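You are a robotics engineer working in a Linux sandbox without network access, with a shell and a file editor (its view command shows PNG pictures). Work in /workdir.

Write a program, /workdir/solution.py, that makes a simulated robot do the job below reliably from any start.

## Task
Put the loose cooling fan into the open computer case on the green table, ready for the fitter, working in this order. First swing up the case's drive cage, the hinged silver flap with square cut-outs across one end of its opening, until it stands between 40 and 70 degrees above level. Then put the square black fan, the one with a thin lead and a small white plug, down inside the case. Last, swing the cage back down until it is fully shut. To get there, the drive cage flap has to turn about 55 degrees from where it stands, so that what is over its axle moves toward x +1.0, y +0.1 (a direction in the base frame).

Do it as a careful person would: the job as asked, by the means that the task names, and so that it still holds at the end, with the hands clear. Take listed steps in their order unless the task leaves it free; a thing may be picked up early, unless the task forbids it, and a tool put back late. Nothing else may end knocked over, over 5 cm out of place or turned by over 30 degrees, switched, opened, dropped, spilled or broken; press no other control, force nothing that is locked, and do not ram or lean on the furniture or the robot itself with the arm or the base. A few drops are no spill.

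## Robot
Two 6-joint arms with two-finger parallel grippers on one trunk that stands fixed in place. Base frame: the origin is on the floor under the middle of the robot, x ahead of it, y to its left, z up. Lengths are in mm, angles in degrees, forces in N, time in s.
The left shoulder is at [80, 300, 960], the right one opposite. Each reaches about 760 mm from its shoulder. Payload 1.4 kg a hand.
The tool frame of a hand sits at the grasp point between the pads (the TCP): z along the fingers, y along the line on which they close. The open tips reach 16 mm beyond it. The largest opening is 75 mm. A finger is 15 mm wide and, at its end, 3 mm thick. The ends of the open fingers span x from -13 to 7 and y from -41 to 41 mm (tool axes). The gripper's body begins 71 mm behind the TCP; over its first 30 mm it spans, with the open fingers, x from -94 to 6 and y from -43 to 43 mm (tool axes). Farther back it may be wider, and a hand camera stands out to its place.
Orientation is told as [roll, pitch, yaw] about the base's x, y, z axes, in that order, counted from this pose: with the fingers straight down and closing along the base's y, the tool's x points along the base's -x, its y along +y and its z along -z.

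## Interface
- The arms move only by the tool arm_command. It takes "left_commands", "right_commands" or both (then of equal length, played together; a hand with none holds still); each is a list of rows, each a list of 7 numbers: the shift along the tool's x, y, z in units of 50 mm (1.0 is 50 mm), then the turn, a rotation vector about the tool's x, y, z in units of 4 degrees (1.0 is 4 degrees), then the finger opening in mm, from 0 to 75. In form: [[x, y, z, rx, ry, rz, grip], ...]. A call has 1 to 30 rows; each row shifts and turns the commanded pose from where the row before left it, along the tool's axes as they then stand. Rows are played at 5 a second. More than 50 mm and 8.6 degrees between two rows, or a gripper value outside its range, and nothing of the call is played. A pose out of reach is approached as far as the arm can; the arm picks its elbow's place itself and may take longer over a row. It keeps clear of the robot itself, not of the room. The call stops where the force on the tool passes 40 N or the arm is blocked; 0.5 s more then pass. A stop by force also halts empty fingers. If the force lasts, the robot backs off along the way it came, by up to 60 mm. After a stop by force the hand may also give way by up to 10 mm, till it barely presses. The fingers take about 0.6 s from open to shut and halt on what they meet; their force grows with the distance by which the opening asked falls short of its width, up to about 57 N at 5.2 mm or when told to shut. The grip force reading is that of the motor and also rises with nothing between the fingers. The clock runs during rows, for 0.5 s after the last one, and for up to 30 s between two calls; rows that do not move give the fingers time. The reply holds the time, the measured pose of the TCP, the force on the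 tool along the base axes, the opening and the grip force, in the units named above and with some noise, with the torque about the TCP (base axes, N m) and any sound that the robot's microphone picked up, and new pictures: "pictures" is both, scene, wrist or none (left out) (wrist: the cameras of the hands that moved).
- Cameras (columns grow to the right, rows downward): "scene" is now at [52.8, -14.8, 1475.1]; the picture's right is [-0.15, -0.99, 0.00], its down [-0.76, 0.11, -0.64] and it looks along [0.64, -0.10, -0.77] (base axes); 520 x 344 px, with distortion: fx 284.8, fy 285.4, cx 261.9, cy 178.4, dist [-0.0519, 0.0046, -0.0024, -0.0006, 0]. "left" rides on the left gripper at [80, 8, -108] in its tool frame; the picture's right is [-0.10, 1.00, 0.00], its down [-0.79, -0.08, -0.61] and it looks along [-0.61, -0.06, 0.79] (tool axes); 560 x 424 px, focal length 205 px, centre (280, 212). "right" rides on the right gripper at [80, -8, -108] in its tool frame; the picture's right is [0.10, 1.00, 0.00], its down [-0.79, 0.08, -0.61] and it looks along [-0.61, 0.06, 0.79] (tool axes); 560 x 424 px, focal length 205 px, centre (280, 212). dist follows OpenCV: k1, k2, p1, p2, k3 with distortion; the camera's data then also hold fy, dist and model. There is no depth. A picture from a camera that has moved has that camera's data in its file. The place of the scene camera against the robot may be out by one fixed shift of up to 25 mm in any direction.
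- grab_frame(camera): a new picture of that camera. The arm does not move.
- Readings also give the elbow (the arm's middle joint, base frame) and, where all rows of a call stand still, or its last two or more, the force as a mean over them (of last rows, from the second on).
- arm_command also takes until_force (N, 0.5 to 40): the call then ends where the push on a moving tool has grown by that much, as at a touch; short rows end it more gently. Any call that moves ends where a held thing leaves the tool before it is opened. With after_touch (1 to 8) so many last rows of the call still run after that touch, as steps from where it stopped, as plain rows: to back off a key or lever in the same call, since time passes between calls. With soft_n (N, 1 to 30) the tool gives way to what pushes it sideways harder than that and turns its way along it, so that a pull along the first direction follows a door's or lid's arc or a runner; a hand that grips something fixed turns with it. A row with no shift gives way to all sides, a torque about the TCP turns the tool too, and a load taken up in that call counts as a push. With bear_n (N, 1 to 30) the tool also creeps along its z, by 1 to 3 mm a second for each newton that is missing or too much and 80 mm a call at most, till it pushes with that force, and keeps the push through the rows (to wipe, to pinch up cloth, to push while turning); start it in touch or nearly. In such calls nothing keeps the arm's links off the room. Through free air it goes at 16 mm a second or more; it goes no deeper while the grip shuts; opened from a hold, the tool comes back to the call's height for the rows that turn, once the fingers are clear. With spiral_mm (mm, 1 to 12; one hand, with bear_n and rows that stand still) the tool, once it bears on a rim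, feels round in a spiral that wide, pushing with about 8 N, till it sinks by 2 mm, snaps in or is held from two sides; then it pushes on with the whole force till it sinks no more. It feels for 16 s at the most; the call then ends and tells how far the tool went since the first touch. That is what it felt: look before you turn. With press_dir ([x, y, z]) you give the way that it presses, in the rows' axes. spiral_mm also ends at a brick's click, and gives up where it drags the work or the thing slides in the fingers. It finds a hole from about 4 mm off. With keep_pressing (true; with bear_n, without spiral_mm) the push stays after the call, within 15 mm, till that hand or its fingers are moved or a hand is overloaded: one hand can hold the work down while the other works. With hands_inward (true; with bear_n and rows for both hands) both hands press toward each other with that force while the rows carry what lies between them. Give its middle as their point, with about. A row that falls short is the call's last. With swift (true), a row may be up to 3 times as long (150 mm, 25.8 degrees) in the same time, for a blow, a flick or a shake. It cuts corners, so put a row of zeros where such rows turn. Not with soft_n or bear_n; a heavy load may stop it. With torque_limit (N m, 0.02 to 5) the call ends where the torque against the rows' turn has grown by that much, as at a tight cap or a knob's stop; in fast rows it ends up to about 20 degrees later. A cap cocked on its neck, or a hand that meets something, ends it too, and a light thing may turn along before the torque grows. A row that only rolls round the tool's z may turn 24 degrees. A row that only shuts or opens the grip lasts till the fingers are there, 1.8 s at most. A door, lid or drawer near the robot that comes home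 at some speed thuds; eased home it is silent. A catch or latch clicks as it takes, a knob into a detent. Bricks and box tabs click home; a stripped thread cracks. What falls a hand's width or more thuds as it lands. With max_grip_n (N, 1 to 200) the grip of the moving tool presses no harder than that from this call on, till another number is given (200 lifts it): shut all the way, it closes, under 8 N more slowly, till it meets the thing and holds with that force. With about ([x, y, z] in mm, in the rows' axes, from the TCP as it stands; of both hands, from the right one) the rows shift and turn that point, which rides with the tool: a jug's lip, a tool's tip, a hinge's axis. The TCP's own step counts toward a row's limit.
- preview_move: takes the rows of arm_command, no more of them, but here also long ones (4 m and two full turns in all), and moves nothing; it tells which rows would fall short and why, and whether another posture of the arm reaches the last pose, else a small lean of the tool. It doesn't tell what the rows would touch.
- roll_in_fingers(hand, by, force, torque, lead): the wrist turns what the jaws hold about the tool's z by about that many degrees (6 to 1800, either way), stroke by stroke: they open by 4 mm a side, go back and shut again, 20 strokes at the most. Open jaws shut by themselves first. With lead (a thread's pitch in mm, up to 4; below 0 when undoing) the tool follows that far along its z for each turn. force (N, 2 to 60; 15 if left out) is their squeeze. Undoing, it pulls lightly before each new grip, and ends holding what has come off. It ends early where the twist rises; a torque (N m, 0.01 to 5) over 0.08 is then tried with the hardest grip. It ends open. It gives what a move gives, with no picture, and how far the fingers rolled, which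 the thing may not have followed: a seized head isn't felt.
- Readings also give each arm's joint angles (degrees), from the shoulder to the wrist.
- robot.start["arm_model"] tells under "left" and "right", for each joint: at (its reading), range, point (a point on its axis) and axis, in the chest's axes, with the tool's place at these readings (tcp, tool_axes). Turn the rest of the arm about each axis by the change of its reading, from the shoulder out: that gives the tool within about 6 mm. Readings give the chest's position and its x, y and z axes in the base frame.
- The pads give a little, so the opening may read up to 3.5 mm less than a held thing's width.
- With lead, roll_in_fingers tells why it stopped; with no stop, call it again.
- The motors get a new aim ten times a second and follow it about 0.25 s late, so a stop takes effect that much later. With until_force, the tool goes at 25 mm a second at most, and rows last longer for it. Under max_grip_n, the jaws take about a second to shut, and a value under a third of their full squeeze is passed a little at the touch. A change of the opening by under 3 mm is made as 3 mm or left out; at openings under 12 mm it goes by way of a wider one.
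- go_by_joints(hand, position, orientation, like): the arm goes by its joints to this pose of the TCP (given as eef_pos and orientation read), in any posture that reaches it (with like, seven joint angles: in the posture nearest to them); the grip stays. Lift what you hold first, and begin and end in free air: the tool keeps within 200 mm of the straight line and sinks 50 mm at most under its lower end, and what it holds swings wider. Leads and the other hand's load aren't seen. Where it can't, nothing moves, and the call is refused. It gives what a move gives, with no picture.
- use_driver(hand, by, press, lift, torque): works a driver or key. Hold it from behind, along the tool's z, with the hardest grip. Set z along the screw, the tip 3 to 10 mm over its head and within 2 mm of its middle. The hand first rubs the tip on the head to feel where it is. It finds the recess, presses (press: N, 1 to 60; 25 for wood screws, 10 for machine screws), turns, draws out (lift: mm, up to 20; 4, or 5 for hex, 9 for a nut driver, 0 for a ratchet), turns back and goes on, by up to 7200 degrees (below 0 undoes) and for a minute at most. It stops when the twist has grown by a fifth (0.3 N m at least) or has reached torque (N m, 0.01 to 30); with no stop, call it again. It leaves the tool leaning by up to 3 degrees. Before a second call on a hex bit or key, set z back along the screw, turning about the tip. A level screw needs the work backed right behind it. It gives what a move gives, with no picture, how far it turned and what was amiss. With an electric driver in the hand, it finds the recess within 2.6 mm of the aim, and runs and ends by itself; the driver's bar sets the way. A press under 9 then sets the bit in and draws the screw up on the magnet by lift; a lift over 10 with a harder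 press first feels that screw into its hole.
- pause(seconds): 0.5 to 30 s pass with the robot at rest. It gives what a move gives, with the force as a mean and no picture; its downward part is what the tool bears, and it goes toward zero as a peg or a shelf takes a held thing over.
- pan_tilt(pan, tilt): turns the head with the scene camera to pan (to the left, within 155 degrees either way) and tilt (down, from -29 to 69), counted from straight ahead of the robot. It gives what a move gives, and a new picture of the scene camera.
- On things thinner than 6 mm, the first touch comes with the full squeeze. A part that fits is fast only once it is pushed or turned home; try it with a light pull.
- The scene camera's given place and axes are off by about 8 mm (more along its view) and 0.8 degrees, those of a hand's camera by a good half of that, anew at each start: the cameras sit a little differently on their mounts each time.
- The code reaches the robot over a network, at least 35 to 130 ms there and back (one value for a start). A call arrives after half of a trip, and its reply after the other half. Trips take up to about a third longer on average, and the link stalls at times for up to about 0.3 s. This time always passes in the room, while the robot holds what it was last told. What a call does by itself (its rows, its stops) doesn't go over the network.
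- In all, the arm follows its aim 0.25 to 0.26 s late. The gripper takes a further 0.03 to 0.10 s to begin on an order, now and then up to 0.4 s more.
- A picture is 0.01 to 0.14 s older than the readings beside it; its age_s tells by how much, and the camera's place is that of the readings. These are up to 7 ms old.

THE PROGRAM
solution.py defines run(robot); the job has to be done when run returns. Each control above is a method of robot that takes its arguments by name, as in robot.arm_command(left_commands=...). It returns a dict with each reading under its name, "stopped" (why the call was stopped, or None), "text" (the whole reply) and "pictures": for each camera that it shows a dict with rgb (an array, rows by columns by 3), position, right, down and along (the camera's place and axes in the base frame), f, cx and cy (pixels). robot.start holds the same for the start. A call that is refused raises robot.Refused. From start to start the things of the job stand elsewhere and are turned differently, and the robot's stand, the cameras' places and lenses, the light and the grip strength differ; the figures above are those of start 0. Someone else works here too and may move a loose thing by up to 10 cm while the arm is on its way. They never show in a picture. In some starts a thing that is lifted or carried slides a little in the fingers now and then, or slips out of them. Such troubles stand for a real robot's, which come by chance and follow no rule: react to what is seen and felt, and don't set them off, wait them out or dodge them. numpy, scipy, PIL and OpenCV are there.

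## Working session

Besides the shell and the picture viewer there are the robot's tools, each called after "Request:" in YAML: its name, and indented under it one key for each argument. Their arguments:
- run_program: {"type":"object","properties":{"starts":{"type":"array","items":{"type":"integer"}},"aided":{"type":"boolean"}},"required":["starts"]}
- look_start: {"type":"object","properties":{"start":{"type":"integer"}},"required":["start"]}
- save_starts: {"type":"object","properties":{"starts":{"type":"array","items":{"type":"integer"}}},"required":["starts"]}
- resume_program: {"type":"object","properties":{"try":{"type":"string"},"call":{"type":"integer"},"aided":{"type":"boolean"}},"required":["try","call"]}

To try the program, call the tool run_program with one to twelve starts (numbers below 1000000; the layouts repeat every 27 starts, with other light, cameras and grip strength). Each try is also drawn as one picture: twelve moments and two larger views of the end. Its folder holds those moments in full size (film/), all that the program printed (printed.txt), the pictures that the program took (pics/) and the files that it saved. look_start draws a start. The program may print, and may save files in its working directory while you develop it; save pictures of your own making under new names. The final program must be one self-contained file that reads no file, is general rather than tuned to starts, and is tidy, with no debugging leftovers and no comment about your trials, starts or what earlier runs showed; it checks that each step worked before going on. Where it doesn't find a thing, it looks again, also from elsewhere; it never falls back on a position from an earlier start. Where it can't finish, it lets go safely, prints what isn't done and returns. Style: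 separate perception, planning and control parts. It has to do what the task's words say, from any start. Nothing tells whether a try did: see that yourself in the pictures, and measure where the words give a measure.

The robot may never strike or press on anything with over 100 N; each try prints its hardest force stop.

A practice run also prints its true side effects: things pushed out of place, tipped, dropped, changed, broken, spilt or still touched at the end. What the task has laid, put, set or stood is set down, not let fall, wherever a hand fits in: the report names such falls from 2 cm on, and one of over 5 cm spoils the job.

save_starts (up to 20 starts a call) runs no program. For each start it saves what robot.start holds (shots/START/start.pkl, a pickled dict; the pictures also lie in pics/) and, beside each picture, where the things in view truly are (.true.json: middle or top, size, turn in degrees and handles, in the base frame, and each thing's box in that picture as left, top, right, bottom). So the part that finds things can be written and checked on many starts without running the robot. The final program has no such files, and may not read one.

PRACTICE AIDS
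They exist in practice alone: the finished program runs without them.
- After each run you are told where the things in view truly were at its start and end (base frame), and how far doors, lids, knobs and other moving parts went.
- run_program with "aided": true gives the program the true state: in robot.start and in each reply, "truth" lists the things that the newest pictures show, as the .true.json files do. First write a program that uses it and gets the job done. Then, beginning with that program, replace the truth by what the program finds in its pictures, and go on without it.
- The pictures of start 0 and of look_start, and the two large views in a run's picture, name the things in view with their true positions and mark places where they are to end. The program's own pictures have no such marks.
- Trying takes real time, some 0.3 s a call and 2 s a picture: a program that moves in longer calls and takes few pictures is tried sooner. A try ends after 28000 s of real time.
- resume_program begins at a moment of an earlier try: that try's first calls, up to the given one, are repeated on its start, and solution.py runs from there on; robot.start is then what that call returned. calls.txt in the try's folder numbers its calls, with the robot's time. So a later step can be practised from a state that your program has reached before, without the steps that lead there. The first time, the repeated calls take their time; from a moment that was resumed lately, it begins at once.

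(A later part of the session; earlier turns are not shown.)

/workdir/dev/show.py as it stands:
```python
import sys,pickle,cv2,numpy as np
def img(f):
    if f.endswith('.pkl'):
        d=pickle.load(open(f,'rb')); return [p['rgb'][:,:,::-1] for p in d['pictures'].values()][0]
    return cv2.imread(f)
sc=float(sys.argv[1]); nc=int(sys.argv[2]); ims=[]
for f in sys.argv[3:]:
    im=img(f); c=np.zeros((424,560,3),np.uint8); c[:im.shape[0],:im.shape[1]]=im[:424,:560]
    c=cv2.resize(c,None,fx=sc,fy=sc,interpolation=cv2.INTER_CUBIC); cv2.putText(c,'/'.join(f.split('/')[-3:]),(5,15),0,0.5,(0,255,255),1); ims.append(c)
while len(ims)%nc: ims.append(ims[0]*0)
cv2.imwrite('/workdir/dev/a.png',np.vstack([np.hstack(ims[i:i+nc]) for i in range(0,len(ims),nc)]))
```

Request:
run_program:
  starts: [3,4,5,6,11,12,16,18,20,23]
  aided: true

```text
start 3: the program ran to its end; ended at 43 s after 26 calls; force stops 0; side effects: case fan is still touched; picture: runs/011_start3/film.png
truly, at the start (base frame, mm): drive cage flap middle [775.0, 61.0, 932.0], turned to -0.0 degrees (shut 0.0, open 95.0); case fan middle [597.0, -178.0, 794.0], turned 169.0 degrees; computer case middle [685.0, 82.0, 860.0], turned -90.0 degrees; power supply fan rotor middle [519.0, 204.0, 883.0], turned to 0.0 degrees (shut 0.0, open 360.0); fan plug middle [570.0, -303.0, 782.0], turned 180.0 degrees; fan lead middle [591.0, -209.0, 783.0]; fan rotor middle [596.0, -178.0, 796.0], turned to 0.0 degrees (shut 0.0, open 360.0); kitchen scale middle [630.0, 420.0, 789.0], turned -90.0 degrees; card slot cover middle [512.0, -28.0, 841.0], turned -90.0 degrees; processor fan rotor middle [614.0, 61.0, 844.0], turned to -0.0 degrees (shut 0.0, open 360.0); low-profile memory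 module middle [687.0, 62.0, 805.0], turned -90.0 degrees; dust brush middle [777.0, -410.0, 786.0], turned -180.0 degrees; pass stamp middle [780.0, -230.0, 815.0], turned -100.0 degrees; top grey drawer cabinet drawer middle [628.0, -430.0, 537.0], slid to 0.0 (shut 0.0, open 315.0)
truly, at the end (base frame, mm): drive cage flap middle [775.0, 61.0, 932.0], turned to -0.0 degrees (shut 0.0, open 95.0); case fan middle [518.0, -289.0, 946.0], turned 170.0 degrees; computer case middle [685.0, 82.0, 860.0], turned -90.0 degrees; fan rotor middle [518.0, -289.0, 947.0], turned to 24.7 degrees (shut 0.0, open 360.0); fan lead middle [518.0, -302.0, 912.0]; fan plug middle [505.0, -323.0, 827.0], turned -173.0 degrees; power supply fan rotor middle [519.0, 204.0, 883.0], turned to 0.0 degrees (shut 0.0, open 360.0); kitchen scale middle [630.0, 420.0, 789.0], turned -90.0 degrees; dust brush middle [777.0, -410.0, 786.0], turned -180.0 degrees; processor fan rotor middle [614.0, 61.0, 844.0], turned to -0.0 degrees (shut 0.0, open 360.0); pass stamp middle [780.0, -230.0, 815.0], turned -100.0 degrees; card slot cover middle [512.0, -28.0, 841.0], turned -90.0 degrees; low-profile memory module middle [687.0, 62.0, 805.0], turned -90.0 degrees; graphics card middle [792.0, -542.0, 787.0], turned -180.0 degrees
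truly, parts that move: drive cage flap turns from 0 (shut) to 95 (open) degrees: -0 at the start, -0 to -0 on the way, -0 at the end; power supply fan rotor turns from 0 (shut) to 360 (open) degrees: 0 at the start, 0 to 0 on the way, 0 at the end; fan rotor turns from 0 (shut) to 360 (open) degrees: 0 at the start, 0 to 24.7 on the way, 24.7 at the end; processor fan rotor turns from 0 (shut) to 360 (open) degrees: -0 at the start, -0 to -0 on the way, -0 at the end; top grey drawer cabinet drawer slides from 0 (shut) to 315 (open) mm: 0 at the start, 0 to 0 on the way, 0 at the end; top blue drawer cabinet drawer slides from 0 (shut) to 315 (open) mm: 0 at the start, 0 to 0 on the way, 0 at the end

start 4: the program ran to its end; ended at 41 s after 22 calls; force stops 0; side effects: case fan is still touched; picture: runs/011_start4/film.png
truly, at the start (base frame, mm): drive cage flap middle [735.0, 103.0, 932.0], turned to -0.0 degrees (shut 0.0, open 95.0); case fan middle [611.0, -174.0, 794.0], turned 124.0 degrees; computer case middle [645.0, 125.0, 860.0], turned -91.0 degrees; fan plug middle [520.0, -304.0, 782.0], turned 180.0 degrees; power supply fan rotor middle [481.0, 249.0, 883.0], turned to 0.0 degrees (shut 0.0, open 360.0); kitchen scale tare button middle [494.0, 365.0, 799.0], slid to -0.0 (shut 0.0, open 2.0); fan lead middle [593.0, -229.0, 782.0]; fan rotor middle [611.0, -174.0, 796.0], turned to 1.1 degrees (shut 0.0, open 360.0); kitchen scale middle [580.0, 420.0, 789.0], turned -90.0 degrees; card slot cover middle [470.0, 17.0, 841.0], turned -91.0 degrees; processor fan rotor middle [574.0, 105.0, 844.0], turned to -0.0 degrees (shut 0.0, open 360.0); pass stamp middle [730.0, -230.0, 815.0], turned -100.0 degrees;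 dust brush middle [727.0, -410.0, 786.0], turned -180.0 degrees; low-profile memory module middle [647.0, 105.0, 805.0], turned -91.0 degrees; top grey drawer cabinet drawer middle [578.0, -430.0, 537.0], slid to 0.0 (shut 0.0, open 315.0); graphics card middle [742.0, -542.0, 787.0], turned -180.0 degrees
truly, at the end (base frame, mm): drive cage flap middle [735.0, 103.0, 932.0], turned to -0.0 degrees (shut 0.0, open 95.0); case fan middle [565.0, -331.0, 962.0], turned 81.0 degrees; computer case middle [645.0, 125.0, 860.0], turned -91.0 degrees; fan rotor middle [563.0, -331.0, 964.0], turned to 53.3 degrees (shut 0.0, open 360.0); fan lead middle [562.0, -351.0, 901.0]; fan plug middle [552.0, -332.0, 801.0], turned 71.0 degrees; power supply fan rotor middle [481.0, 249.0, 883.0], turned to 0.0 degrees (shut 0.0, open 360.0); kitchen scale tare button middle [494.0, 365.0, 799.0], slid to -0.0 (shut 0.0, open 2.0); dust brush middle [727.0, -410.0, 786.0], turned -180.0 degrees; pass stamp middle [730.0, -230.0, 815.0], turned -100.0 degrees; kitchen scale middle [580.0, 420.0, 789.0], turned -90.0 degrees; card slot cover middle [470.0, 17.0, 841.0], turned -91.0 degrees; processor fan rotor middle [574.0, 105.0, 844.0], turned to -0.0 degrees (shut 0.0, open 360.0); graphics card middle [742.0, -542.0, 787.0], turned -180.0 degrees; low-profile memory module middle [647.0, 105.0, 805.0], turned -91.0 degrees; top grey drawer cabinet drawer middle [578.0, -430.0, 537.0], slid to 0.0 (shut 0.0, open 315.0)
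truly, parts that move: drive cage flap turns from 0 (shut) to 95 (open) degrees: -0 at the start, -0 to -0 on the way, -0 at the end; power supply fan rotor turns from 0 (shut) to 360 (open) degrees: 0 at the start, 0 to 0 on the way, 0 at the end; kitchen scale tare button slides from 0 (shut) to 2 (open) mm: -0 at the start, -0 to -0 on the way, -0 at the end; fan rotor turns from 0 (shut) to 360 (open) degrees: 1.1 at the start, 1.1 to 53.3 on the way, 53.3 at the end; processor fan rotor turns from 0 (shut) to 360 (open) degrees: -0 at the start, -0 to -0 on the way, -0 at the end; top grey drawer cabinet drawer slides from 0 (shut) to 315 (open) mm: 0 at the start, 0 to 0 on the way, 0 at the end; top blue drawer cabinet drawer slides from 0 (shut) to 315 (open) mm: 0 at the start, 0 to 0 on the way, 0 at the end

start 5: the program ran to its end; ended at 43 s after 25 calls; force stops 0; side effects: case fan is still touched; picture: runs/011_start5/film.png
truly, at the start (base frame, mm): drive cage flap middle [775.0, 61.0, 932.0], turned to -0.0 degrees (shut 0.0, open 95.0); case fan middle [664.0, -275.0, 792.0], turned -43.0 degrees; computer case middle [685.0, 82.0, 860.0], turned -90.0 degrees; power supply fan rotor middle [519.0, 204.0, 883.0], turned to 0.0 degrees (shut 0.0, open 360.0); kitchen scale tare button middle [544.0, 365.0, 799.0], slid to -0.0 (shut 0.0, open 2.0); fan plug middle [570.0, -303.0, 782.0], turned -180.0 degrees; fan lead middle [577.0, -252.0, 790.0]; kitchen scale middle [630.0, 420.0, 789.0], turned -90.0 degrees; fan rotor middle [664.0, -275.0, 794.0], turned to -0.0 degrees (shut 0.0, open 360.0); card slot cover middle [512.0, -28.0, 841.0], turned -90.0 degrees; processor fan rotor middle [614.0, 61.0,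 844.0], turned to -0.0 degrees (shut 0.0, open 360.0); low-profile memory module middle [687.0, 62.0, 805.0], turned -90.0 degrees; dust brush middle [777.0, -410.0, 786.0], turned -180.0 degrees; pass stamp middle [780.0, -230.0, 815.0], turned -100.0 degrees; top grey drawer cabinet drawer middle [628.0, -430.0, 537.0], slid to 0.0 (shut 0.0, open 315.0)
truly, at the end (base frame, mm): drive cage flap middle [775.0, 61.0, 932.0], turned to -0.0 degrees (shut 0.0, open 95.0); case fan middle [531.0, -287.0, 951.0], turned -21.0 degrees; computer case middle [685.0, 82.0, 860.0], turned -90.0 degrees; fan rotor middle [531.0, -288.0, 952.0], turned to -19.0 degrees (shut 0.0, open 360.0); fan lead middle [486.0, -269.0, 873.0]; power supply fan rotor middle [519.0, 204.0, 883.0], turned to 0.0 degrees (shut 0.0, open 360.0); kitchen scale tare button middle [544.0, 365.0, 799.0], slid to -0.0 (shut 0.0, open 2.0); kitchen scale middle [630.0, 420.0, 789.0], turned -90.0 degrees; dust brush middle [777.0, -410.0, 786.0], turned -180.0 degrees; pass stamp middle [780.0, -230.0, 815.0], turned -100.0 degrees; processor fan rotor middle [614.0, 61.0, 844.0], turned to -0.0 degrees (shut 0.0, open 360.0); card slot cover middle [512.0, -28.0, 841.0], turned -90.0 degrees; low-profile memory module middle [687.0, 62.0, 805.0], turned -90.0 degrees; graphics card middle [792.0, -542.0, 787.0], turned -180.0 degrees
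truly, parts that move: drive cage flap turns from 0 (shut) to 95 (open) degrees: -0 at the start, -0 to -0 on the way, -0 at the end; power supply fan rotor turns from 0 (shut) to 360 (open) degrees: 0 at the start, 0 to 0 on the way, 0 at the end; kitchen scale tare button slides from 0 (shut) to 2 (open) mm: -0 at the start, -0 to -0 on the way, -0 at the end; fan rotor turns from 0 (shut) to 360 (open) degrees: -0 at the start, -19.1 to 1 on the way, -19 at the end; processor fan rotor turns from 0 (shut) to 360 (open) degrees: -0 at the start, -0 to -0 on the way, -0 at the end; top grey drawer cabinet drawer slides from 0 (shut) to 315 (open) mm: 0 at the start, 0 to 0 on the way, 0 at the end; top blue drawer cabinet drawer slides from 0 (shut) to 315 (open) mm: 0 at the start, 0 to 0 on the way, 0 at the end

start 6: the program ran to its end; ended at 48 s after 29 calls; force stops 0; side effects: case fan is still touched; picture: runs/011_start6/film.png
truly, at the start (base frame, mm): drive cage flap middle [637.0, 272.0, 932.0], turned to -0.0 degrees (shut 0.0, open 95.0); case fan middle [579.0, 2.0, 794.0], turned 121.0 degrees; computer case middle [550.0, 303.0, 860.0], turned -97.0 degrees; processor fan rotor middle [477.0, 291.0, 844.0], turned to -0.0 degrees (shut 0.0, open 360.0); card slot cover middle [365.0, 216.0, 841.0], turned -97.0 degrees; power supply fan rotor middle [400.0, 444.0, 883.0], turned to 0.0 degrees (shut 0.0, open 360.0); low-profile memory module middle [550.0, 283.0, 805.0], turned -97.0 degrees; fan plug middle [470.0, -104.0, 782.0], turned 180.0 degrees; dust brush middle [677.0, -210.0, 786.0], turned -180.0 degrees; graphics card middle [692.0, -342.0, 787.0], turned -180.0 degrees; fan lead middle [554.0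, -45.0, 782.0]; kitchen scale middle [530.0, 620.0, 789.0], turned -90.0 degrees; fan rotor middle [579.0, 2.0, 796.0], turned to 0.0 degrees (shut 0.0, open 360.0); top grey drawer cabinet drawer middle [528.0, -230.0, 537.0], slid to 0.0 (shut 0.0, open 315.0); pass stamp middle [680.0, -30.0, 815.0], turned -100.0 degrees; top blue drawer cabinet drawer middle [528.0, 110.0, 537.0], slid to 0.0 (shut 0.0, open 315.0)
truly, at the end (base frame, mm): drive cage flap middle [637.0, 272.0, 932.0], turned to -0.0 degrees (shut 0.0, open 95.0); case fan middle [512.0, -363.0, 933.0], turned 87.0 degrees; computer case middle [550.0, 303.0, 860.0], turned -97.0 degrees; fan rotor middle [512.0, -364.0, 935.0], turned to -37.3 degrees (shut 0.0, open 360.0); processor fan rotor middle [477.0, 291.0, 844.0], turned to -0.0 degrees (shut 0.0, open 360.0); fan lead middle [514.0, -374.0, 876.0]; card slot cover middle [365.0, 216.0, 841.0], turned -97.0 degrees; power supply fan rotor middle [400.0, 444.0, 883.0], turned to 0.0 degrees (shut 0.0, open 360.0); low-profile memory module middle [550.0, 283.0, 805.0], turned -97.0 degrees; fan plug middle [507.0, -356.0, 787.0], turned 36.0 degrees; graphics card middle [692.0, -342.0, 787.0], turned -180.0 degrees; dust brush middle [677.0, -210.0, 786.0], turned -180.0 degrees; kitchen scale middle [530.0, 620.0, 789.0], turned -90.0 degrees; pass stamp middle [680.0, -30.0, 815.0], turned -100.0 degrees; parts bin middle [890.0, -350.0, 842.0], turned -90.0 degrees; top blue drawer cabinet drawer middle [528.0, 110.0, 537.0], slid to 0.0 (shut 0.0, open 315.0)
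truly, parts that move: drive cage flap turns from 0 (shut) to 95 (open) degrees: -0 at the start, -0 to -0 on the way, -0 at the end; processor fan rotor turns from 0 (shut) to 360 (open) degrees: -0 at the start, -0 to -0 on the way, -0 at the end; power supply fan rotor turns from 0 (shut) to 360 (open) degrees: 0 at the start, 0 to 0 on the way, 0 at the end; fan rotor turns from 0 (shut) to 360 (open) degrees: 0 at the start, -37.3 to 0 on the way, -37.3 at the end; top grey drawer cabinet drawer slides from 0 (shut) to 315 (open) mm: 0 at the start, 0 to 0 on the way, 0 at the end; top blue drawer cabinet drawer slides from 0 (shut) to 315 (open) mm: 0 at the start, 0 to 0 on the way, 0 at the end; second blue drawer cabinet drawer slides from 0 (shut) to 315 (open) mm: 0 at the start, 0 to 0 on the way, 0 at the end

start 11: the program ran to its end; ended at 45 s after 26 calls; force stops 0; side effects: case fan is still touched; picture: runs/011_start11/film.png
truly, at the start (base frame, mm): drive cage flap middle [775.0, 61.0, 932.0], turned to -0.0 degrees (shut 0.0, open 95.0); case fan middle [667.0, -295.0, 792.0], turned -168.0 degrees; computer case middle [685.0, 82.0, 860.0], turned -90.0 degrees; power supply fan rotor middle [519.0, 204.0, 883.0], turned to 0.0 degrees (shut 0.0, open 360.0); kitchen scale tare button middle [544.0, 365.0, 799.0], slid to -0.0 (shut 0.0, open 2.0); fan plug middle [570.0, -304.0, 783.0], turned 180.0 degrees; fan lead middle [621.0, -233.0, 781.0]; kitchen scale middle [630.0, 420.0, 789.0], turned -90.0 degrees; fan rotor middle [667.0, -295.0, 794.0], turned to 0.0 degrees (shut 0.0, open 360.0); card slot cover middle [512.0, -28.0, 841.0], turned -90.0 degrees; processor fan rotor middle [614.0, 61.0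, 844.0], turned to -0.0 degrees (shut 0.0, open 360.0); low-profile memory module middle [687.0, 62.0, 805.0], turned -90.0 degrees; dust brush middle [777.0, -410.0, 786.0], turned -180.0 degrees; pass stamp middle [780.0, -230.0, 815.0], turned -100.0 degrees; top grey drawer cabinet drawer middle [628.0, -430.0, 537.0], slid to 0.0 (shut 0.0, open 315.0)
truly, at the end (base frame, mm): drive cage flap middle [775.0, 61.0, 932.0], turned to -0.0 degrees (shut 0.0, open 95.0); case fan middle [515.0, -366.0, 942.0], turned -177.0 degrees; computer case middle [685.0, 82.0, 860.0], turned -90.0 degrees; fan rotor middle [515.0, -366.0, 944.0], turned to -7.8 degrees (shut 0.0, open 360.0); fan lead middle [558.0, -257.0, 876.0]; power supply fan rotor middle [519.0, 204.0, 883.0], turned to 0.0 degrees (shut 0.0, open 360.0); kitchen scale tare button middle [544.0, 365.0, 799.0], slid to -0.0 (shut 0.0, open 2.0); fan plug middle [551.0, -251.0, 787.0], turned 56.0 degrees; kitchen scale middle [630.0, 420.0, 789.0], turned -90.0 degrees; dust brush middle [777.0, -410.0, 786.0], turned -180.0 degrees; pass stamp middle [780.0, -230.0, 815.0], turned -100.0 degrees; card slot cover middle [512.0, -28.0, 841.0], turned -90.0 degrees; processor fan rotor middle [614.0, 61.0, 844.0], turned to -0.0 degrees (shut 0.0, open 360.0); low-profile memory module middle [687.0, 62.0, 805.0], turned -90.0 degrees; graphics card middle [792.0, -542.0, 787.0], turned -180.0 degrees
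truly, parts that move: drive cage flap turns from 0 (shut) to 95 (open) degrees: -0 at the start, -0 to -0 on the way, -0 at the end; power supply fan rotor turns from 0 (shut) to 360 (open) degrees: 0 at the start, 0 to 0 on the way, 0 at the end; kitchen scale tare button slides from 0 (shut) to 2 (open) mm: -0 at the start, -0 to -0 on the way, -0 at the end; fan rotor turns from 0 (shut) to 360 (open) degrees: 0 at the start, -8.2 to 0 on the way, -7.8 at the end; processor fan rotor turns from 0 (shut) to 360 (open) degrees: -0 at the start, -0 to -0 on the way, -0 at the end; top grey drawer cabinet drawer slides from 0 (shut) to 315 (open) mm: 0 at the start, 0 to 0 on the way, 0 at the end; top blue drawer cabinet drawer slides from 0 (shut) to 315 (open) mm: 0 at the start, 0 to 0 on the way, 0 at the end

start 12: the program ran to its end; ended at 47 s after 26 calls; force stops 0; side effects: case fan is still touched; picture: runs/011_start12/film.png
truly, at the start (base frame, mm): drive cage flap middle [742.0, 105.0, 932.0], turned to -0.0 degrees (shut 0.0, open 95.0); case fan middle [670.0, -184.0, 792.0], turned -55.0 degrees; computer case middle [654.0, 133.0, 860.0], turned -95.0 degrees; power supply fan rotor middle [499.0, 269.0, 883.0], turned to 0.0 degrees (shut 0.0, open 360.0); fan plug middle [570.0, -254.0, 783.0], turned -180.0 degrees; fan lead middle [562.0, -193.0, 782.0]; card slot cover middle [472.0, 39.0, 841.0], turned -95.0 degrees; fan rotor middle [670.0, -184.0, 794.0], turned to 0.0 degrees (shut 0.0, open 360.0); processor fan rotor middle [582.0, 119.0, 844.0], turned to -0.0 degrees (shut 0.0, open 360.0); kitchen scale middle [630.0, 470.0, 789.0], turned -90.0 degrees; dust brush middle [777.0, -360.0, 786.0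], turned -180.0 degrees; low-profile memory module middle [654.0, 113.0, 805.0], turned -95.0 degrees; pass stamp middle [780.0, -180.0, 815.0], turned -100.0 degrees; top grey drawer cabinet drawer middle [628.0, -380.0, 537.0], slid to 0.0 (shut 0.0, open 315.0); graphics card middle [792.0, -492.0, 787.0], turned -180.0 degrees
truly, at the end (base frame, mm): drive cage flap middle [742.0, 105.0, 932.0], turned to -0.0 degrees (shut 0.0, open 95.0); case fan middle [518.0, -370.0, 956.0], turned -80.0 degrees; computer case middle [654.0, 133.0, 860.0], turned -95.0 degrees; fan rotor middle [518.0, -370.0, 958.0], turned to 197.4 degrees (shut 0.0, open 360.0); fan lead middle [454.0, -331.0, 857.0]; power supply fan rotor middle [499.0, 269.0, 883.0], turned to 0.0 degrees (shut 0.0, open 360.0); card slot cover middle [472.0, 39.0, 841.0], turned -95.0 degrees; dust brush middle [777.0, -360.0, 786.0], turned -180.0 degrees; processor fan rotor middle [582.0, 119.0, 844.0], turned to -0.0 degrees (shut 0.0, open 360.0); pass stamp middle [780.0, -180.0, 815.0], turned -100.0 degrees; graphics card middle [792.0, -492.0, 787.0], turned -180.0 degrees; kitchen scale middle [630.0, 470.0, 789.0], turned -90.0 degrees; low-profile memory module middle [654.0, 113.0, 805.0], turned -95.0 degrees
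truly, parts that move: drive cage flap turns from 0 (shut) to 95 (open) degrees: -0 at the start, -0 to -0 on the way, -0 at the end; power supply fan rotor turns from 0 (shut) to 360 (open) degrees: 0 at the start, 0 to 0 on the way, 0 at the end; fan rotor turns from 0 (shut) to 360 (open) degrees: 0 at the start, -18.6 to 197.4 on the way, 197.4 at the end; processor fan rotor turns from 0 (shut) to 360 (open) degrees: -0 at the start, -0 to -0 on the way, -0 at the end; top grey drawer cabinet drawer slides from 0 (shut) to 315 (open) mm: 0 at the start, 0 to 0 on the way, 0 at the end; top blue drawer cabinet drawer slides from 0 (shut) to 315 (open) mm: 0 at the start, 0 to 0 on the way, 0 at the end

start 16: the program ran to its end; ended at 44 s after 24 calls; force stops 0; side effects: case fan is still touched; picture: runs/011_start16/film.png
truly, at the start (base frame, mm): drive cage flap middle [734.0, 122.0, 932.0], turned to -0.0 degrees (shut 0.0, open 95.0); case fan middle [518.0, -163.0, 794.0], turned -137.0 degrees; computer case middle [645.0, 146.0, 860.0], turned -92.0 degrees; power supply fan rotor middle [483.0, 273.0, 883.0], turned to 0.0 degrees (shut 0.0, open 360.0); fan lead middle [510.0, -179.0, 783.0]; fan rotor middle [518.0, -163.0, 796.0], turned to -0.0 degrees (shut 0.0, open 360.0); fan plug middle [569.0, -254.0, 782.0], turned -178.0 degrees; kitchen scale tare button middle [544.0, 415.0, 799.0], slid to -0.0 (shut 0.0, open 2.0); card slot cover middle [468.0, 42.0, 841.0], turned -92.0 degrees; processor fan rotor middle [573.0, 128.0, 844.0], turned to -0.0 degrees (shut 0.0, open 360.0); kitchen scale middle [630.0, 470.0, 789.0], turned -90.0 degrees; dust brush middle [777.0, -360.0, 786.0], turned -180.0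 degrees; low-profile memory module middle [646.0, 126.0, 805.0], turned -92.0 degrees; pass stamp middle [780.0, -180.0, 815.0], turned -100.0 degrees; top grey drawer cabinet drawer middle [628.0, -380.0, 537.0], slid to 0.0 (shut 0.0, open 315.0); graphics card middle [792.0, -492.0, 787.0], turned -180.0 degrees
truly, at the end (base frame, mm): drive cage flap middle [734.0, 122.0, 932.0], turned to -0.0 degrees (shut 0.0, open 95.0); case fan middle [546.0, -296.0, 962.0], turned -119.0 degrees; computer case middle [645.0, 146.0, 860.0], turned -92.0 degrees; fan rotor middle [545.0, -296.0, 963.0], turned to -14.0 degrees (shut 0.0, open 360.0); fan lead middle [521.0, -255.0, 865.0]; power supply fan rotor middle [483.0, 273.0, 883.0], turned to 0.0 degrees (shut 0.0, open 360.0); fan plug middle [547.0, -221.0, 786.0], turned -155.0 degrees; kitchen scale tare button middle [544.0, 415.0, 799.0], slid to -0.0 (shut 0.0, open 2.0); card slot cover middle [468.0, 42.0, 841.0], turned -92.0 degrees; dust brush middle [777.0, -360.0, 786.0], turned -180.0 degrees; processor fan rotor middle [573.0, 128.0, 844.0], turned to -0.0 degrees (shut 0.0, open 360.0); pass stamp middle [780.0, -180.0, 815.0], turned -100.0 degrees; graphics card middle [792.0, -492.0, 787.0], turned -180.0 degrees; kitchen scale middle [630.0, 470.0, 789.0], turned -90.0 degrees; low-profile memory module middle [646.0, 126.0, 805.0], turned -92.0 degrees
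truly, parts that move: drive cage flap turns from 0 (shut) to 95 (open) degrees: -0 at the start, -0 to -0 on the way, -0 at the end; power supply fan rotor turns from 0 (shut) to 360 (open) degrees: 0 at the start, 0 to 0 on the way, 0 at the end; fan rotor turns from 0 (shut) to 360 (open) degrees: -0 at the start, -14 to 0.2 on the way, -14 at the end; kitchen scale tare button slides from 0 (shut) to 2 (open) mm: -0 at the start, -0 to -0 on the way, -0 at the end; processor fan rotor turns from 0 (shut) to 360 (open) degrees: -0 at the start, -0 to -0 on the way, -0 at the end; top grey drawer cabinet drawer slides from 0 (shut) to 315 (open) mm: 0 at the start, 0 to 0 on the way, 0 at the end; top blue drawer cabinet drawer slides from 0 (shut) to 315 (open) mm: 0 at the start, 0 to 0 on the way, 0 at the end; second blue drawer cabinet drawer slides from 0 (shut) to 315 (open) mm: 0 at the start, 0 to 0 on the way, 0 at the end

start 18: the program ran to its end; ended at 47 s after 29 calls; force stops 0; side effects: case fan is still touched; picture: runs/011_start18/film.png
truly, at the start (base frame, mm): drive cage flap middle [775.0, 111.0, 932.0], turned to -0.0 degrees (shut 0.0, open 95.0); case fan middle [676.0, -173.0, 792.0], turned -58.0 degrees; computer case middle [685.0, 132.0, 860.0], turned -90.0 degrees; power supply fan rotor middle [519.0, 254.0, 883.0], turned to 0.0 degrees (shut 0.0, open 360.0); fan plug middle [570.0, -254.0, 783.0], turned 180.0 degrees; fan lead middle [564.0, -187.0, 782.0]; processor fan rotor middle [614.0, 111.0, 844.0], turned to -0.0 degrees (shut 0.0, open 360.0); card slot cover middle [512.0, 22.0, 841.0], turned -90.0 degrees; kitchen scale middle [630.0, 470.0, 789.0], turned -90.0 degrees; fan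 rotor middle [676.0, -173.0, 794.0], turned to 0.0 degrees (shut 0.0, open 360.0); low-profile memory module middle [687.0, 112.0, 805.0], turned -90.0 degrees; dust brush middle [777.0, -360.0, 786.0], turned -180.0 degrees; pass stamp middle [780.0, -180.0, 815.0], turned -100.0 degrees; top grey drawer cabinet drawer middle [628.0, -380.0, 537.0], slid to 0.0 (shut 0.0, open 315.0); graphics card middle [792.0, -492.0, 787.0], turned -180.0 degrees
truly, at the end (base frame, mm): drive cage flap middle [775.0, 111.0, 932.0], turned to -0.0 degrees (shut 0.0, open 95.0); case fan middle [515.0, -367.0, 950.0], turned -84.0 degrees; computer case middle [685.0, 132.0, 860.0], turned -90.0 degrees; fan rotor middle [515.0, -366.0, 952.0], turned to -9.0 degrees (shut 0.0, open 360.0); power supply fan rotor middle [519.0, 254.0, 883.0], turned to 0.0 degrees (shut 0.0, open 360.0); fan lead middle [452.0, -323.0, 856.0]; processor fan rotor middle [614.0, 111.0, 844.0], turned to -0.0 degrees (shut 0.0, open 360.0); card slot cover middle [512.0, 22.0, 841.0], turned -90.0 degrees; kitchen scale middle [630.0, 470.0, 789.0], turned -90.0 degrees; dust brush middle [777.0, -360.0, 786.0], turned -180.0 degrees; pass stamp middle [780.0, -180.0, 815.0], turned -100.0 degrees; low-profile memory module middle [687.0, 112.0, 805.0], turned -90.0 degrees; graphics card middle [792.0, -492.0, 787.0], turned -180.0 degrees
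truly, parts that move: drive cage flap turns from 0 (shut) to 95 (open) degrees: -0 at the start, -0 to -0 on the way, -0 at the end; power supply fan rotor turns from 0 (shut) to 360 (open) degrees: 0 at the start, 0 to 0 on the way, 0 at the end; processor fan rotor turns from 0 (shut) to 360 (open) degrees: -0 at the start, -0 to -0 on the way, -0 at the end; fan rotor turns from 0 (shut) to 360 (open) degrees: 0 at the start, -9.1 to 0 on the way, -9 at the end; top grey drawer cabinet drawer slides from 0 (shut) to 315 (open) mm: 0 at the start, 0 to 0 on the way, 0 at the end; top blue drawer cabinet drawer slides from 0 (shut) to 315 (open) mm: 0 at the start, 0 to 0 on the way, 0 at the end

start 20: the program ran to its end; ended at 69 s after 40 calls; force stops 0; side effects: case fan is still touched; picture: runs/011_start20/film.png
truly, at the start (base frame, mm): drive cage flap middle [775.0, 61.0, 932.0], turned to -0.0 degrees (shut 0.0, open 95.0); case fan middle [681.0, -243.0, 792.0], turned -39.0 degrees; computer case middle [685.0, 82.0, 860.0], turned -90.0 degrees; power supply fan rotor middle [519.0, 204.0, 883.0], turned to -0.0 degrees (shut 0.0, open 360.0); kitchen scale tare button middle [544.0, 365.0, 799.0], slid to -0.0 (shut 0.0, open 2.0); fan plug middle [570.0, -304.0, 783.0], turned -180.0 degrees; fan lead middle [592.0, -258.0, 787.0]; kitchen scale middle [630.0, 420.0, 789.0], turned -90.0 degrees; card slot cover middle [512.0, -28.0, 841.0], turned -90.0 degrees; fan rotor middle [681.0, -243.0, 794.0], turned to 0.0 degrees (shut 0.0, open 360.0); processor fan rotor middle [614.0, 61.0, 844.0], turned to -0.0 degrees (shut 0.0, open 360.0); low-profile memory module middle [687.0, 62.0, 805.0], turned -90.0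 degrees; dust brush middle [777.0, -410.0, 786.0], turned -180.0 degrees; pass stamp middle [780.0, -230.0, 815.0], turned -100.0 degrees; top grey drawer cabinet drawer middle [628.0, -430.0, 537.0], slid to 0.0 (shut 0.0, open 315.0)
truly, at the end (base frame, mm): drive cage flap middle [775.0, 61.0, 932.0], turned to -0.0 degrees (shut 0.0, open 95.0); case fan middle [525.0, -287.0, 950.0], turned -17.0 degrees; computer case middle [685.0, 82.0, 860.0], turned -90.0 degrees; fan rotor middle [525.0, -287.0, 952.0], turned to -414.8 degrees (shut 0.0, open 360.0); fan lead middle [464.0, -327.0, 867.0]; power supply fan rotor middle [519.0, 204.0, 883.0], turned to -0.0 degrees (shut 0.0, open 360.0); kitchen scale tare button middle [544.0, 365.0, 799.0], slid to -0.0 (shut 0.0, open 2.0); kitchen scale middle [630.0, 420.0, 789.0], turned -90.0 degrees; processor fan rotor middle [614.0, 61.0, 844.0], turned to -0.0 degrees (shut 0.0, open 360.0); dust brush middle [777.0, -410.0, 786.0], turned -180.0 degrees; pass stamp middle [780.0, -230.0, 815.0], turned -100.0 degrees; card slot cover middle [512.0, -28.0, 841.0], turned -90.0 degrees; low-profile memory module middle [687.0, 62.0, 805.0], turned -90.0 degrees; graphics card middle [792.0, -542.0, 787.0], turned -180.0 degrees
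truly, parts that move: drive cage flap turns from 0 (shut) to 95 (open) degrees: -0 at the start, -0 to -0 on the way, -0 at the end; power supply fan rotor turns from 0 (shut) to 360 (open) degrees: -0 at the start, -0 to -0 on the way, -0 at the end; kitchen scale tare button slides from 0 (shut) to 2 (open) mm: -0 at the start, -0 to -0 on the way, -0 at the end; fan rotor turns from 0 (shut) to 360 (open) degrees: 0 at the start, -414.8 to 24.1 on the way, -414.8 at the end; processor fan rotor turns from 0 (shut) to 360 (open) degrees: -0 at the start, -0 to -0 on the way, -0 at the end; top grey drawer cabinet drawer slides from 0 (shut) to 315 (open) mm: 0 at the start, 0 to 0 on the way, 0 at the end; top blue drawer cabinet drawer slides from 0 (shut) to 315 (open) mm: 0 at the start, 0 to 0 on the way, 0 at the end

start 23: the program ran to its end; ended at 46 s after 29 calls; force stops 0; side effects: case fan is still touched; picture: runs/011_start23/film.png
truly, at the start (base frame, mm): drive cage flap middle [757.0, 94.0, 932.0], turned to -0.0 degrees (shut 0.0, open 95.0); case fan middle [677.0, -320.0, 792.0], turned -159.0 degrees; computer case middle [667.0, 115.0, 860.0], turned -90.0 degrees; fan plug middle [570.0, -304.0, 783.0], turned 180.0 degrees; power supply fan rotor middle [501.0, 237.0, 883.0], turned to 0.0 degrees (shut 0.0, open 360.0); fan lead middle [623.0, -242.0, 781.0]; kitchen scale tare button middle [544.0, 365.0, 799.0], slid to -0.0 (shut 0.0, open 2.0); fan rotor middle [677.0, -320.0, 794.0], turned to -0.0 degrees (shut 0.0, open 360.0); card slot cover middle [493.0, 6.0, 841.0], turned -90.0 degrees; processor fan rotor middle [596.0, 94.0, 844.0], turned to -0.0 degrees (shut 0.0, open 360.0); kitchen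 scale middle [630.0, 420.0, 789.0], turned -90.0 degrees; dust brush middle [777.0, -410.0, 786.0], turned -180.0 degrees; pass stamp middle [780.0, -230.0, 815.0], turned -100.0 degrees; low-profile memory module middle [669.0, 95.0, 805.0], turned -90.0 degrees; top grey drawer cabinet drawer middle [628.0, -430.0, 537.0], slid to 0.0 (shut 0.0, open 315.0)
truly, at the end (base frame, mm): drive cage flap middle [757.0, 94.0, 932.0], turned to -0.0 degrees (shut 0.0, open 95.0); case fan middle [516.0, -369.0, 945.0], turned -172.0 degrees; computer case middle [667.0, 115.0, 860.0], turned -90.0 degrees; fan rotor middle [516.0, -369.0, 946.0], turned to 304.5 degrees (shut 0.0, open 360.0); fan lead middle [564.0, -263.0, 873.0]; fan plug middle [551.0, -250.0, 787.0], turned 47.0 degrees; power supply fan rotor middle [501.0, 237.0, 883.0], turned to 0.0 degrees (shut 0.0, open 360.0); kitchen scale tare button middle [544.0, 365.0, 799.0], slid to -0.0 (shut 0.0, open 2.0); dust brush middle [777.0, -410.0, 786.0], turned -180.0 degrees; pass stamp middle [780.0, -230.0, 815.0], turned -100.0 degrees; card slot cover middle [493.0, 6.0, 841.0], turned -90.0 degrees; processor fan rotor middle [596.0, 94.0, 844.0], turned to -0.0 degrees (shut 0.0, open 360.0); kitchen scale middle [630.0, 420.0, 789.0], turned -90.0 degrees; graphics card middle [792.0, -542.0, 787.0], turned -180.0 degrees; low-profile memory module middle [669.0, 95.0, 805.0], turned -90.0 degrees
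truly, parts that move: drive cage flap turns from 0 (shut) to 95 (open) degrees: -0 at the start, -0 to -0 on the way, -0 at the end; power supply fan rotor turns from 0 (shut) to 360 (open) degrees: 0 at the start, 0 to 0 on the way, 0 at the end; kitchen scale tare button slides from 0 (shut) to 2 (open) mm: -0 at the start, -0 to -0 on the way, -0 at the end; fan rotor turns from 0 (shut) to 360 (open) degrees: -0 at the start, -8.2 to 304.5 on the way, 304.5 at the end; processor fan rotor turns from 0 (shut) to 360 (open) degrees: -0 at the start, -0 to -0 on the way, -0 at the end; top grey drawer cabinet drawer slides from 0 (shut) to 315 (open) mm: 0 at the start, 0 to 0 on the way, 0 at the end
```

```bash
cd /workdir/runs; for d in 011_*; do echo == $d; grep -v calib $d/log.txt; done
```

```text
== 011_start11
grasp (35, 0, 180, -35)
22s w1.1 z793 t0 | 24s w1.1 z796 t3 | 25s w1.1 z810 t4 | 29s w1.1 z946 t2 | 31s w1.1 z1032 t4 | 34s w1.1 z942 t1 | 37s w1.1 z1031 t3 | 39s w1.1 z942 t1 | 42s w1.1 z1031 t2 | 45s w1.1 z942 t2
== 011_start12
grasp (35, 3, 180, -35)
23s w1.3 z793 t0 | 24s w1.3 z795 t3 | 25s w1.3 z822 t2 | 31s w1.3 z961 t11 | 34s w1.3 z1046 t12 | 36s w1.3 z959 t10 | 39s w1.3 z1046 t11 | 42s w1.3 z957 t8 | 45s w1.3 z1045 t10 | 47s w1.3 z956 t7
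== 011_start16
grasp (0, 1, 0, 0)
22s w1.4 z794 t1 | 23s w1.4 z797 t2 | 24s w1.4 z817 t3 | 28s w1.4 z971 t37 | 31s w1.4 z1055 t38 | 33s w1.4 z969 t37 | 36s w1.4 z1052 t38 | 38s w1.4 z967 t37 | 41s w1.4 z1050 t38 | 44s w1.4 z962 t37
== 011_start18
grasp (40, 3, 180, -40)
24s w1.3 z792 t0 | 25s w1.3 z794 t2 | 26s w1.3 z805 t4 | 31s w1.3 z957 t10 | 34s w1.3 z1043 t11 | 36s w1.3 z955 t8 | 39s w1.3 z1040 t9 | 42s w1.3 z953 t6 | 44s w1.3 z1039 t7 | 47s w1.3 z950 t5
== 011_start20
grasp (40, 0, 0, -40)
20s w1.2 z793 t0 | 22s w1.2 z794 t1 | 23s w1.2 z807 t4 | 25s w0.0 z792 t0
grasp (25, 0, 0, -25)
45s w1.4 z793 t0 | 46s w1.4 z800 t3 | 48s w1.4 z822 t3 | 53s w1.4 z959 t21 | 55s w1.4 z1041 t19 | 58s w1.4 z954 t18 | 60s w1.4 z1039 t16 | 63s w1.4 z952 t15 | 66s w1.4 z1036 t15 | 69s w1.4 z950 t14
== 011_start23
grasp (35, 0, 180, -35)
23s w1.3 z792 t0 | 25s w1.3 z798 t3 | 26s w1.3 z810 t4 | 30s w1.3 z949 t9 | 33s w1.3 z1037 t11 | 35s w1.3 z947 t8 | 38s w1.3 z1034 t9 | 41s w1.3 z946 t6 | 43s w1.3 z1033 t7 | 46s w1.3 z945 t4
== 011_start3
grasp (20, 2, 0, -20)
20s w1.7 z795 t1 | 22s w1.5 z796 t4 | 23s w1.5 z815 t7 | 27s w1.5 z948 t14 | 30s w1.5 z1034 t15 | 32s w1.5 z947 t14 | 35s w1.5 z1033 t15 | 38s w1.5 z946 t13 | 40s w1.5 z1031 t15 | 43s w1.5 z945 t13
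== 011_start4
grasp (5, 2, 180, 5)
19s w1.5 z794 t2 | 21s w1.5 z804 t2 | 22s w1.5 z833 t2 | 27s w1.5 z959 t33 | 30s w1.5 z1045 t34 | 32s w1.5 z961 t33 | 34s w1.5 z1047 t35 | 36s w1.5 z961 t35 | 39s w1.5 z1048 t36 | 41s w1.5 z962 t35
== 011_start5
grasp (35, 0, 0, -35)
20s w1.3 z792 t0 | 22s w1.3 z799 t3 | 23s w1.3 z813 t4 | 27s w1.3 z959 t23 | 30s w1.3 z1042 t19 | 32s w1.3 z955 t19 | 35s w1.3 z1040 t15 | 38s w1.3 z952 t15 | 40s w1.3 z1036 t12 | 43s w1.3 z951 t12
== 011_start6
grasp (35, 1, 180, -35)
23s w1.2 z794 t2 | 24s w1.2 z796 t3 | 25s w1.2 z813 t4 | 33s w1.2 z936 t3 | 35s w1.2 z1023 t1 | 38s w1.2 z934 t4 | 40s w1.2 z1023 t2 | 43s w1.2 z934 t4 | 46s w1.2 z1022 t2 | 48s w1.2 z933 t5
```

```bash
cd /workdir/runs/005_start15; ls *.pkl; python3 /workdir/dev/show.py 1.7 2 k7.pkl k8.pkl k9.pkl k9s.pkl; cat /workdir/dev/e2.py
```

```text
g0.pkl
g40.pkl
g75.pkl
g_s1.pkl
g_s2.pkl
g_s3.pkl
k1.pkl
k2.pkl
k3.pkl
k4.pkl
k5.pkl
k5s.pkl
k6s.pkl
k7.pkl
k8.pkl
k9.pkl
k9s.pkl
o10.pkl
o20.pkl
o30.pkl
o40.pkl
o50.pkl
o55.pkl
def run(robot):
    R=Hand(robot,'right'); L=Hand(robot,'left')
    L.move([(L.p+[0,0,100],pose(0,0,0))])
    R.move([(R.p+[0,0,100],pose(0,0,0))])
    jmove(R,[350,-450,1000],pose(-25,10,0))
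    jmove(L,[420,200,1120],pose(-20,60,0))
    jmove(L,[520,60,1200],pose(-40,90,0))
    robot.pan_tilt(pan=20,tilt=35); snap(robot,'g_s1','scene',L)
    jmove(L,[520,60,1200],pose(-40,90,90));  snap(robot,'g_s2','scene',L)
    snap(robot,'g75','left',L)
    L.move([],grip=40,hold=4); snap(robot,'g40','left',L)
    L.move([],grip=0,hold=4); snap(robot,'g0','left',L); snap(robot,'g_s3','scene',L)
    L.move([],grip=75,hold=4)
    robot.pan_tilt(pan=10,tilt=45)
    T=tr(robot.start); piv=np.array(T['drive cage flap']['pivot'])
    jmove(L,[520,150,1100],pose(-20,45,90)); snap(robot,'k1','left',L)
    jmove(L,[560,120,1030],pose(-20,45,90)); snap(robot,'k2','left',L)
    e=np.array([piv[0]-128,70,934.])
    Rt=pose(-10,60,90)
    jmove(L,e+[-70,10,60],Rt); snap(robot,'k3','left',L)
    L.move([(e+[-35,5,25],Rt)],grip=50,step=10); snap(robot,'k4','left',L)
    L.move([(e+[5,0,5],Rt)],step=8,hold=2); snap(robot,'k5','left',L); snap(robot,'k5s','scene',L)
    for a in (10,20,30,40,50,55):
        p=np.array([piv[0]-123*np.cos(np.radians(a)),70,piv[2]+123*np.sin(np.radians(a))+15])
        rep=L.move([(p,pose(-10,60+a*0.2,90))],step=8,pictures='wrist'); keep(f'o{a}',rep); print(a,tr(rep).get('drive cage flap',{}).get('now'),L.kin.ik(p,pose(-10,60+a*0.2,90),L.q)[1])
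    snap(robot,'k6s','scene',L)
    L.move([(L.cp+[-70,10,10],L.cR)],step=10); r=snap(robot,'k7','left',L); print(tr(r).get('drive cage flap'))
    jmove(L,[520,150,1100],pose(-20,45,90)); snap(robot,'k8','left',L)
    jmove(L,[520,150,1050],pose(-20,30,0)); snap(robot,'k9','left',L)
    jmove(L,[300,420,1050],pose(20,20,0)); r=snap(robot,'k9s','scene',L); print(tr(r).get('drive cage flap'))
```

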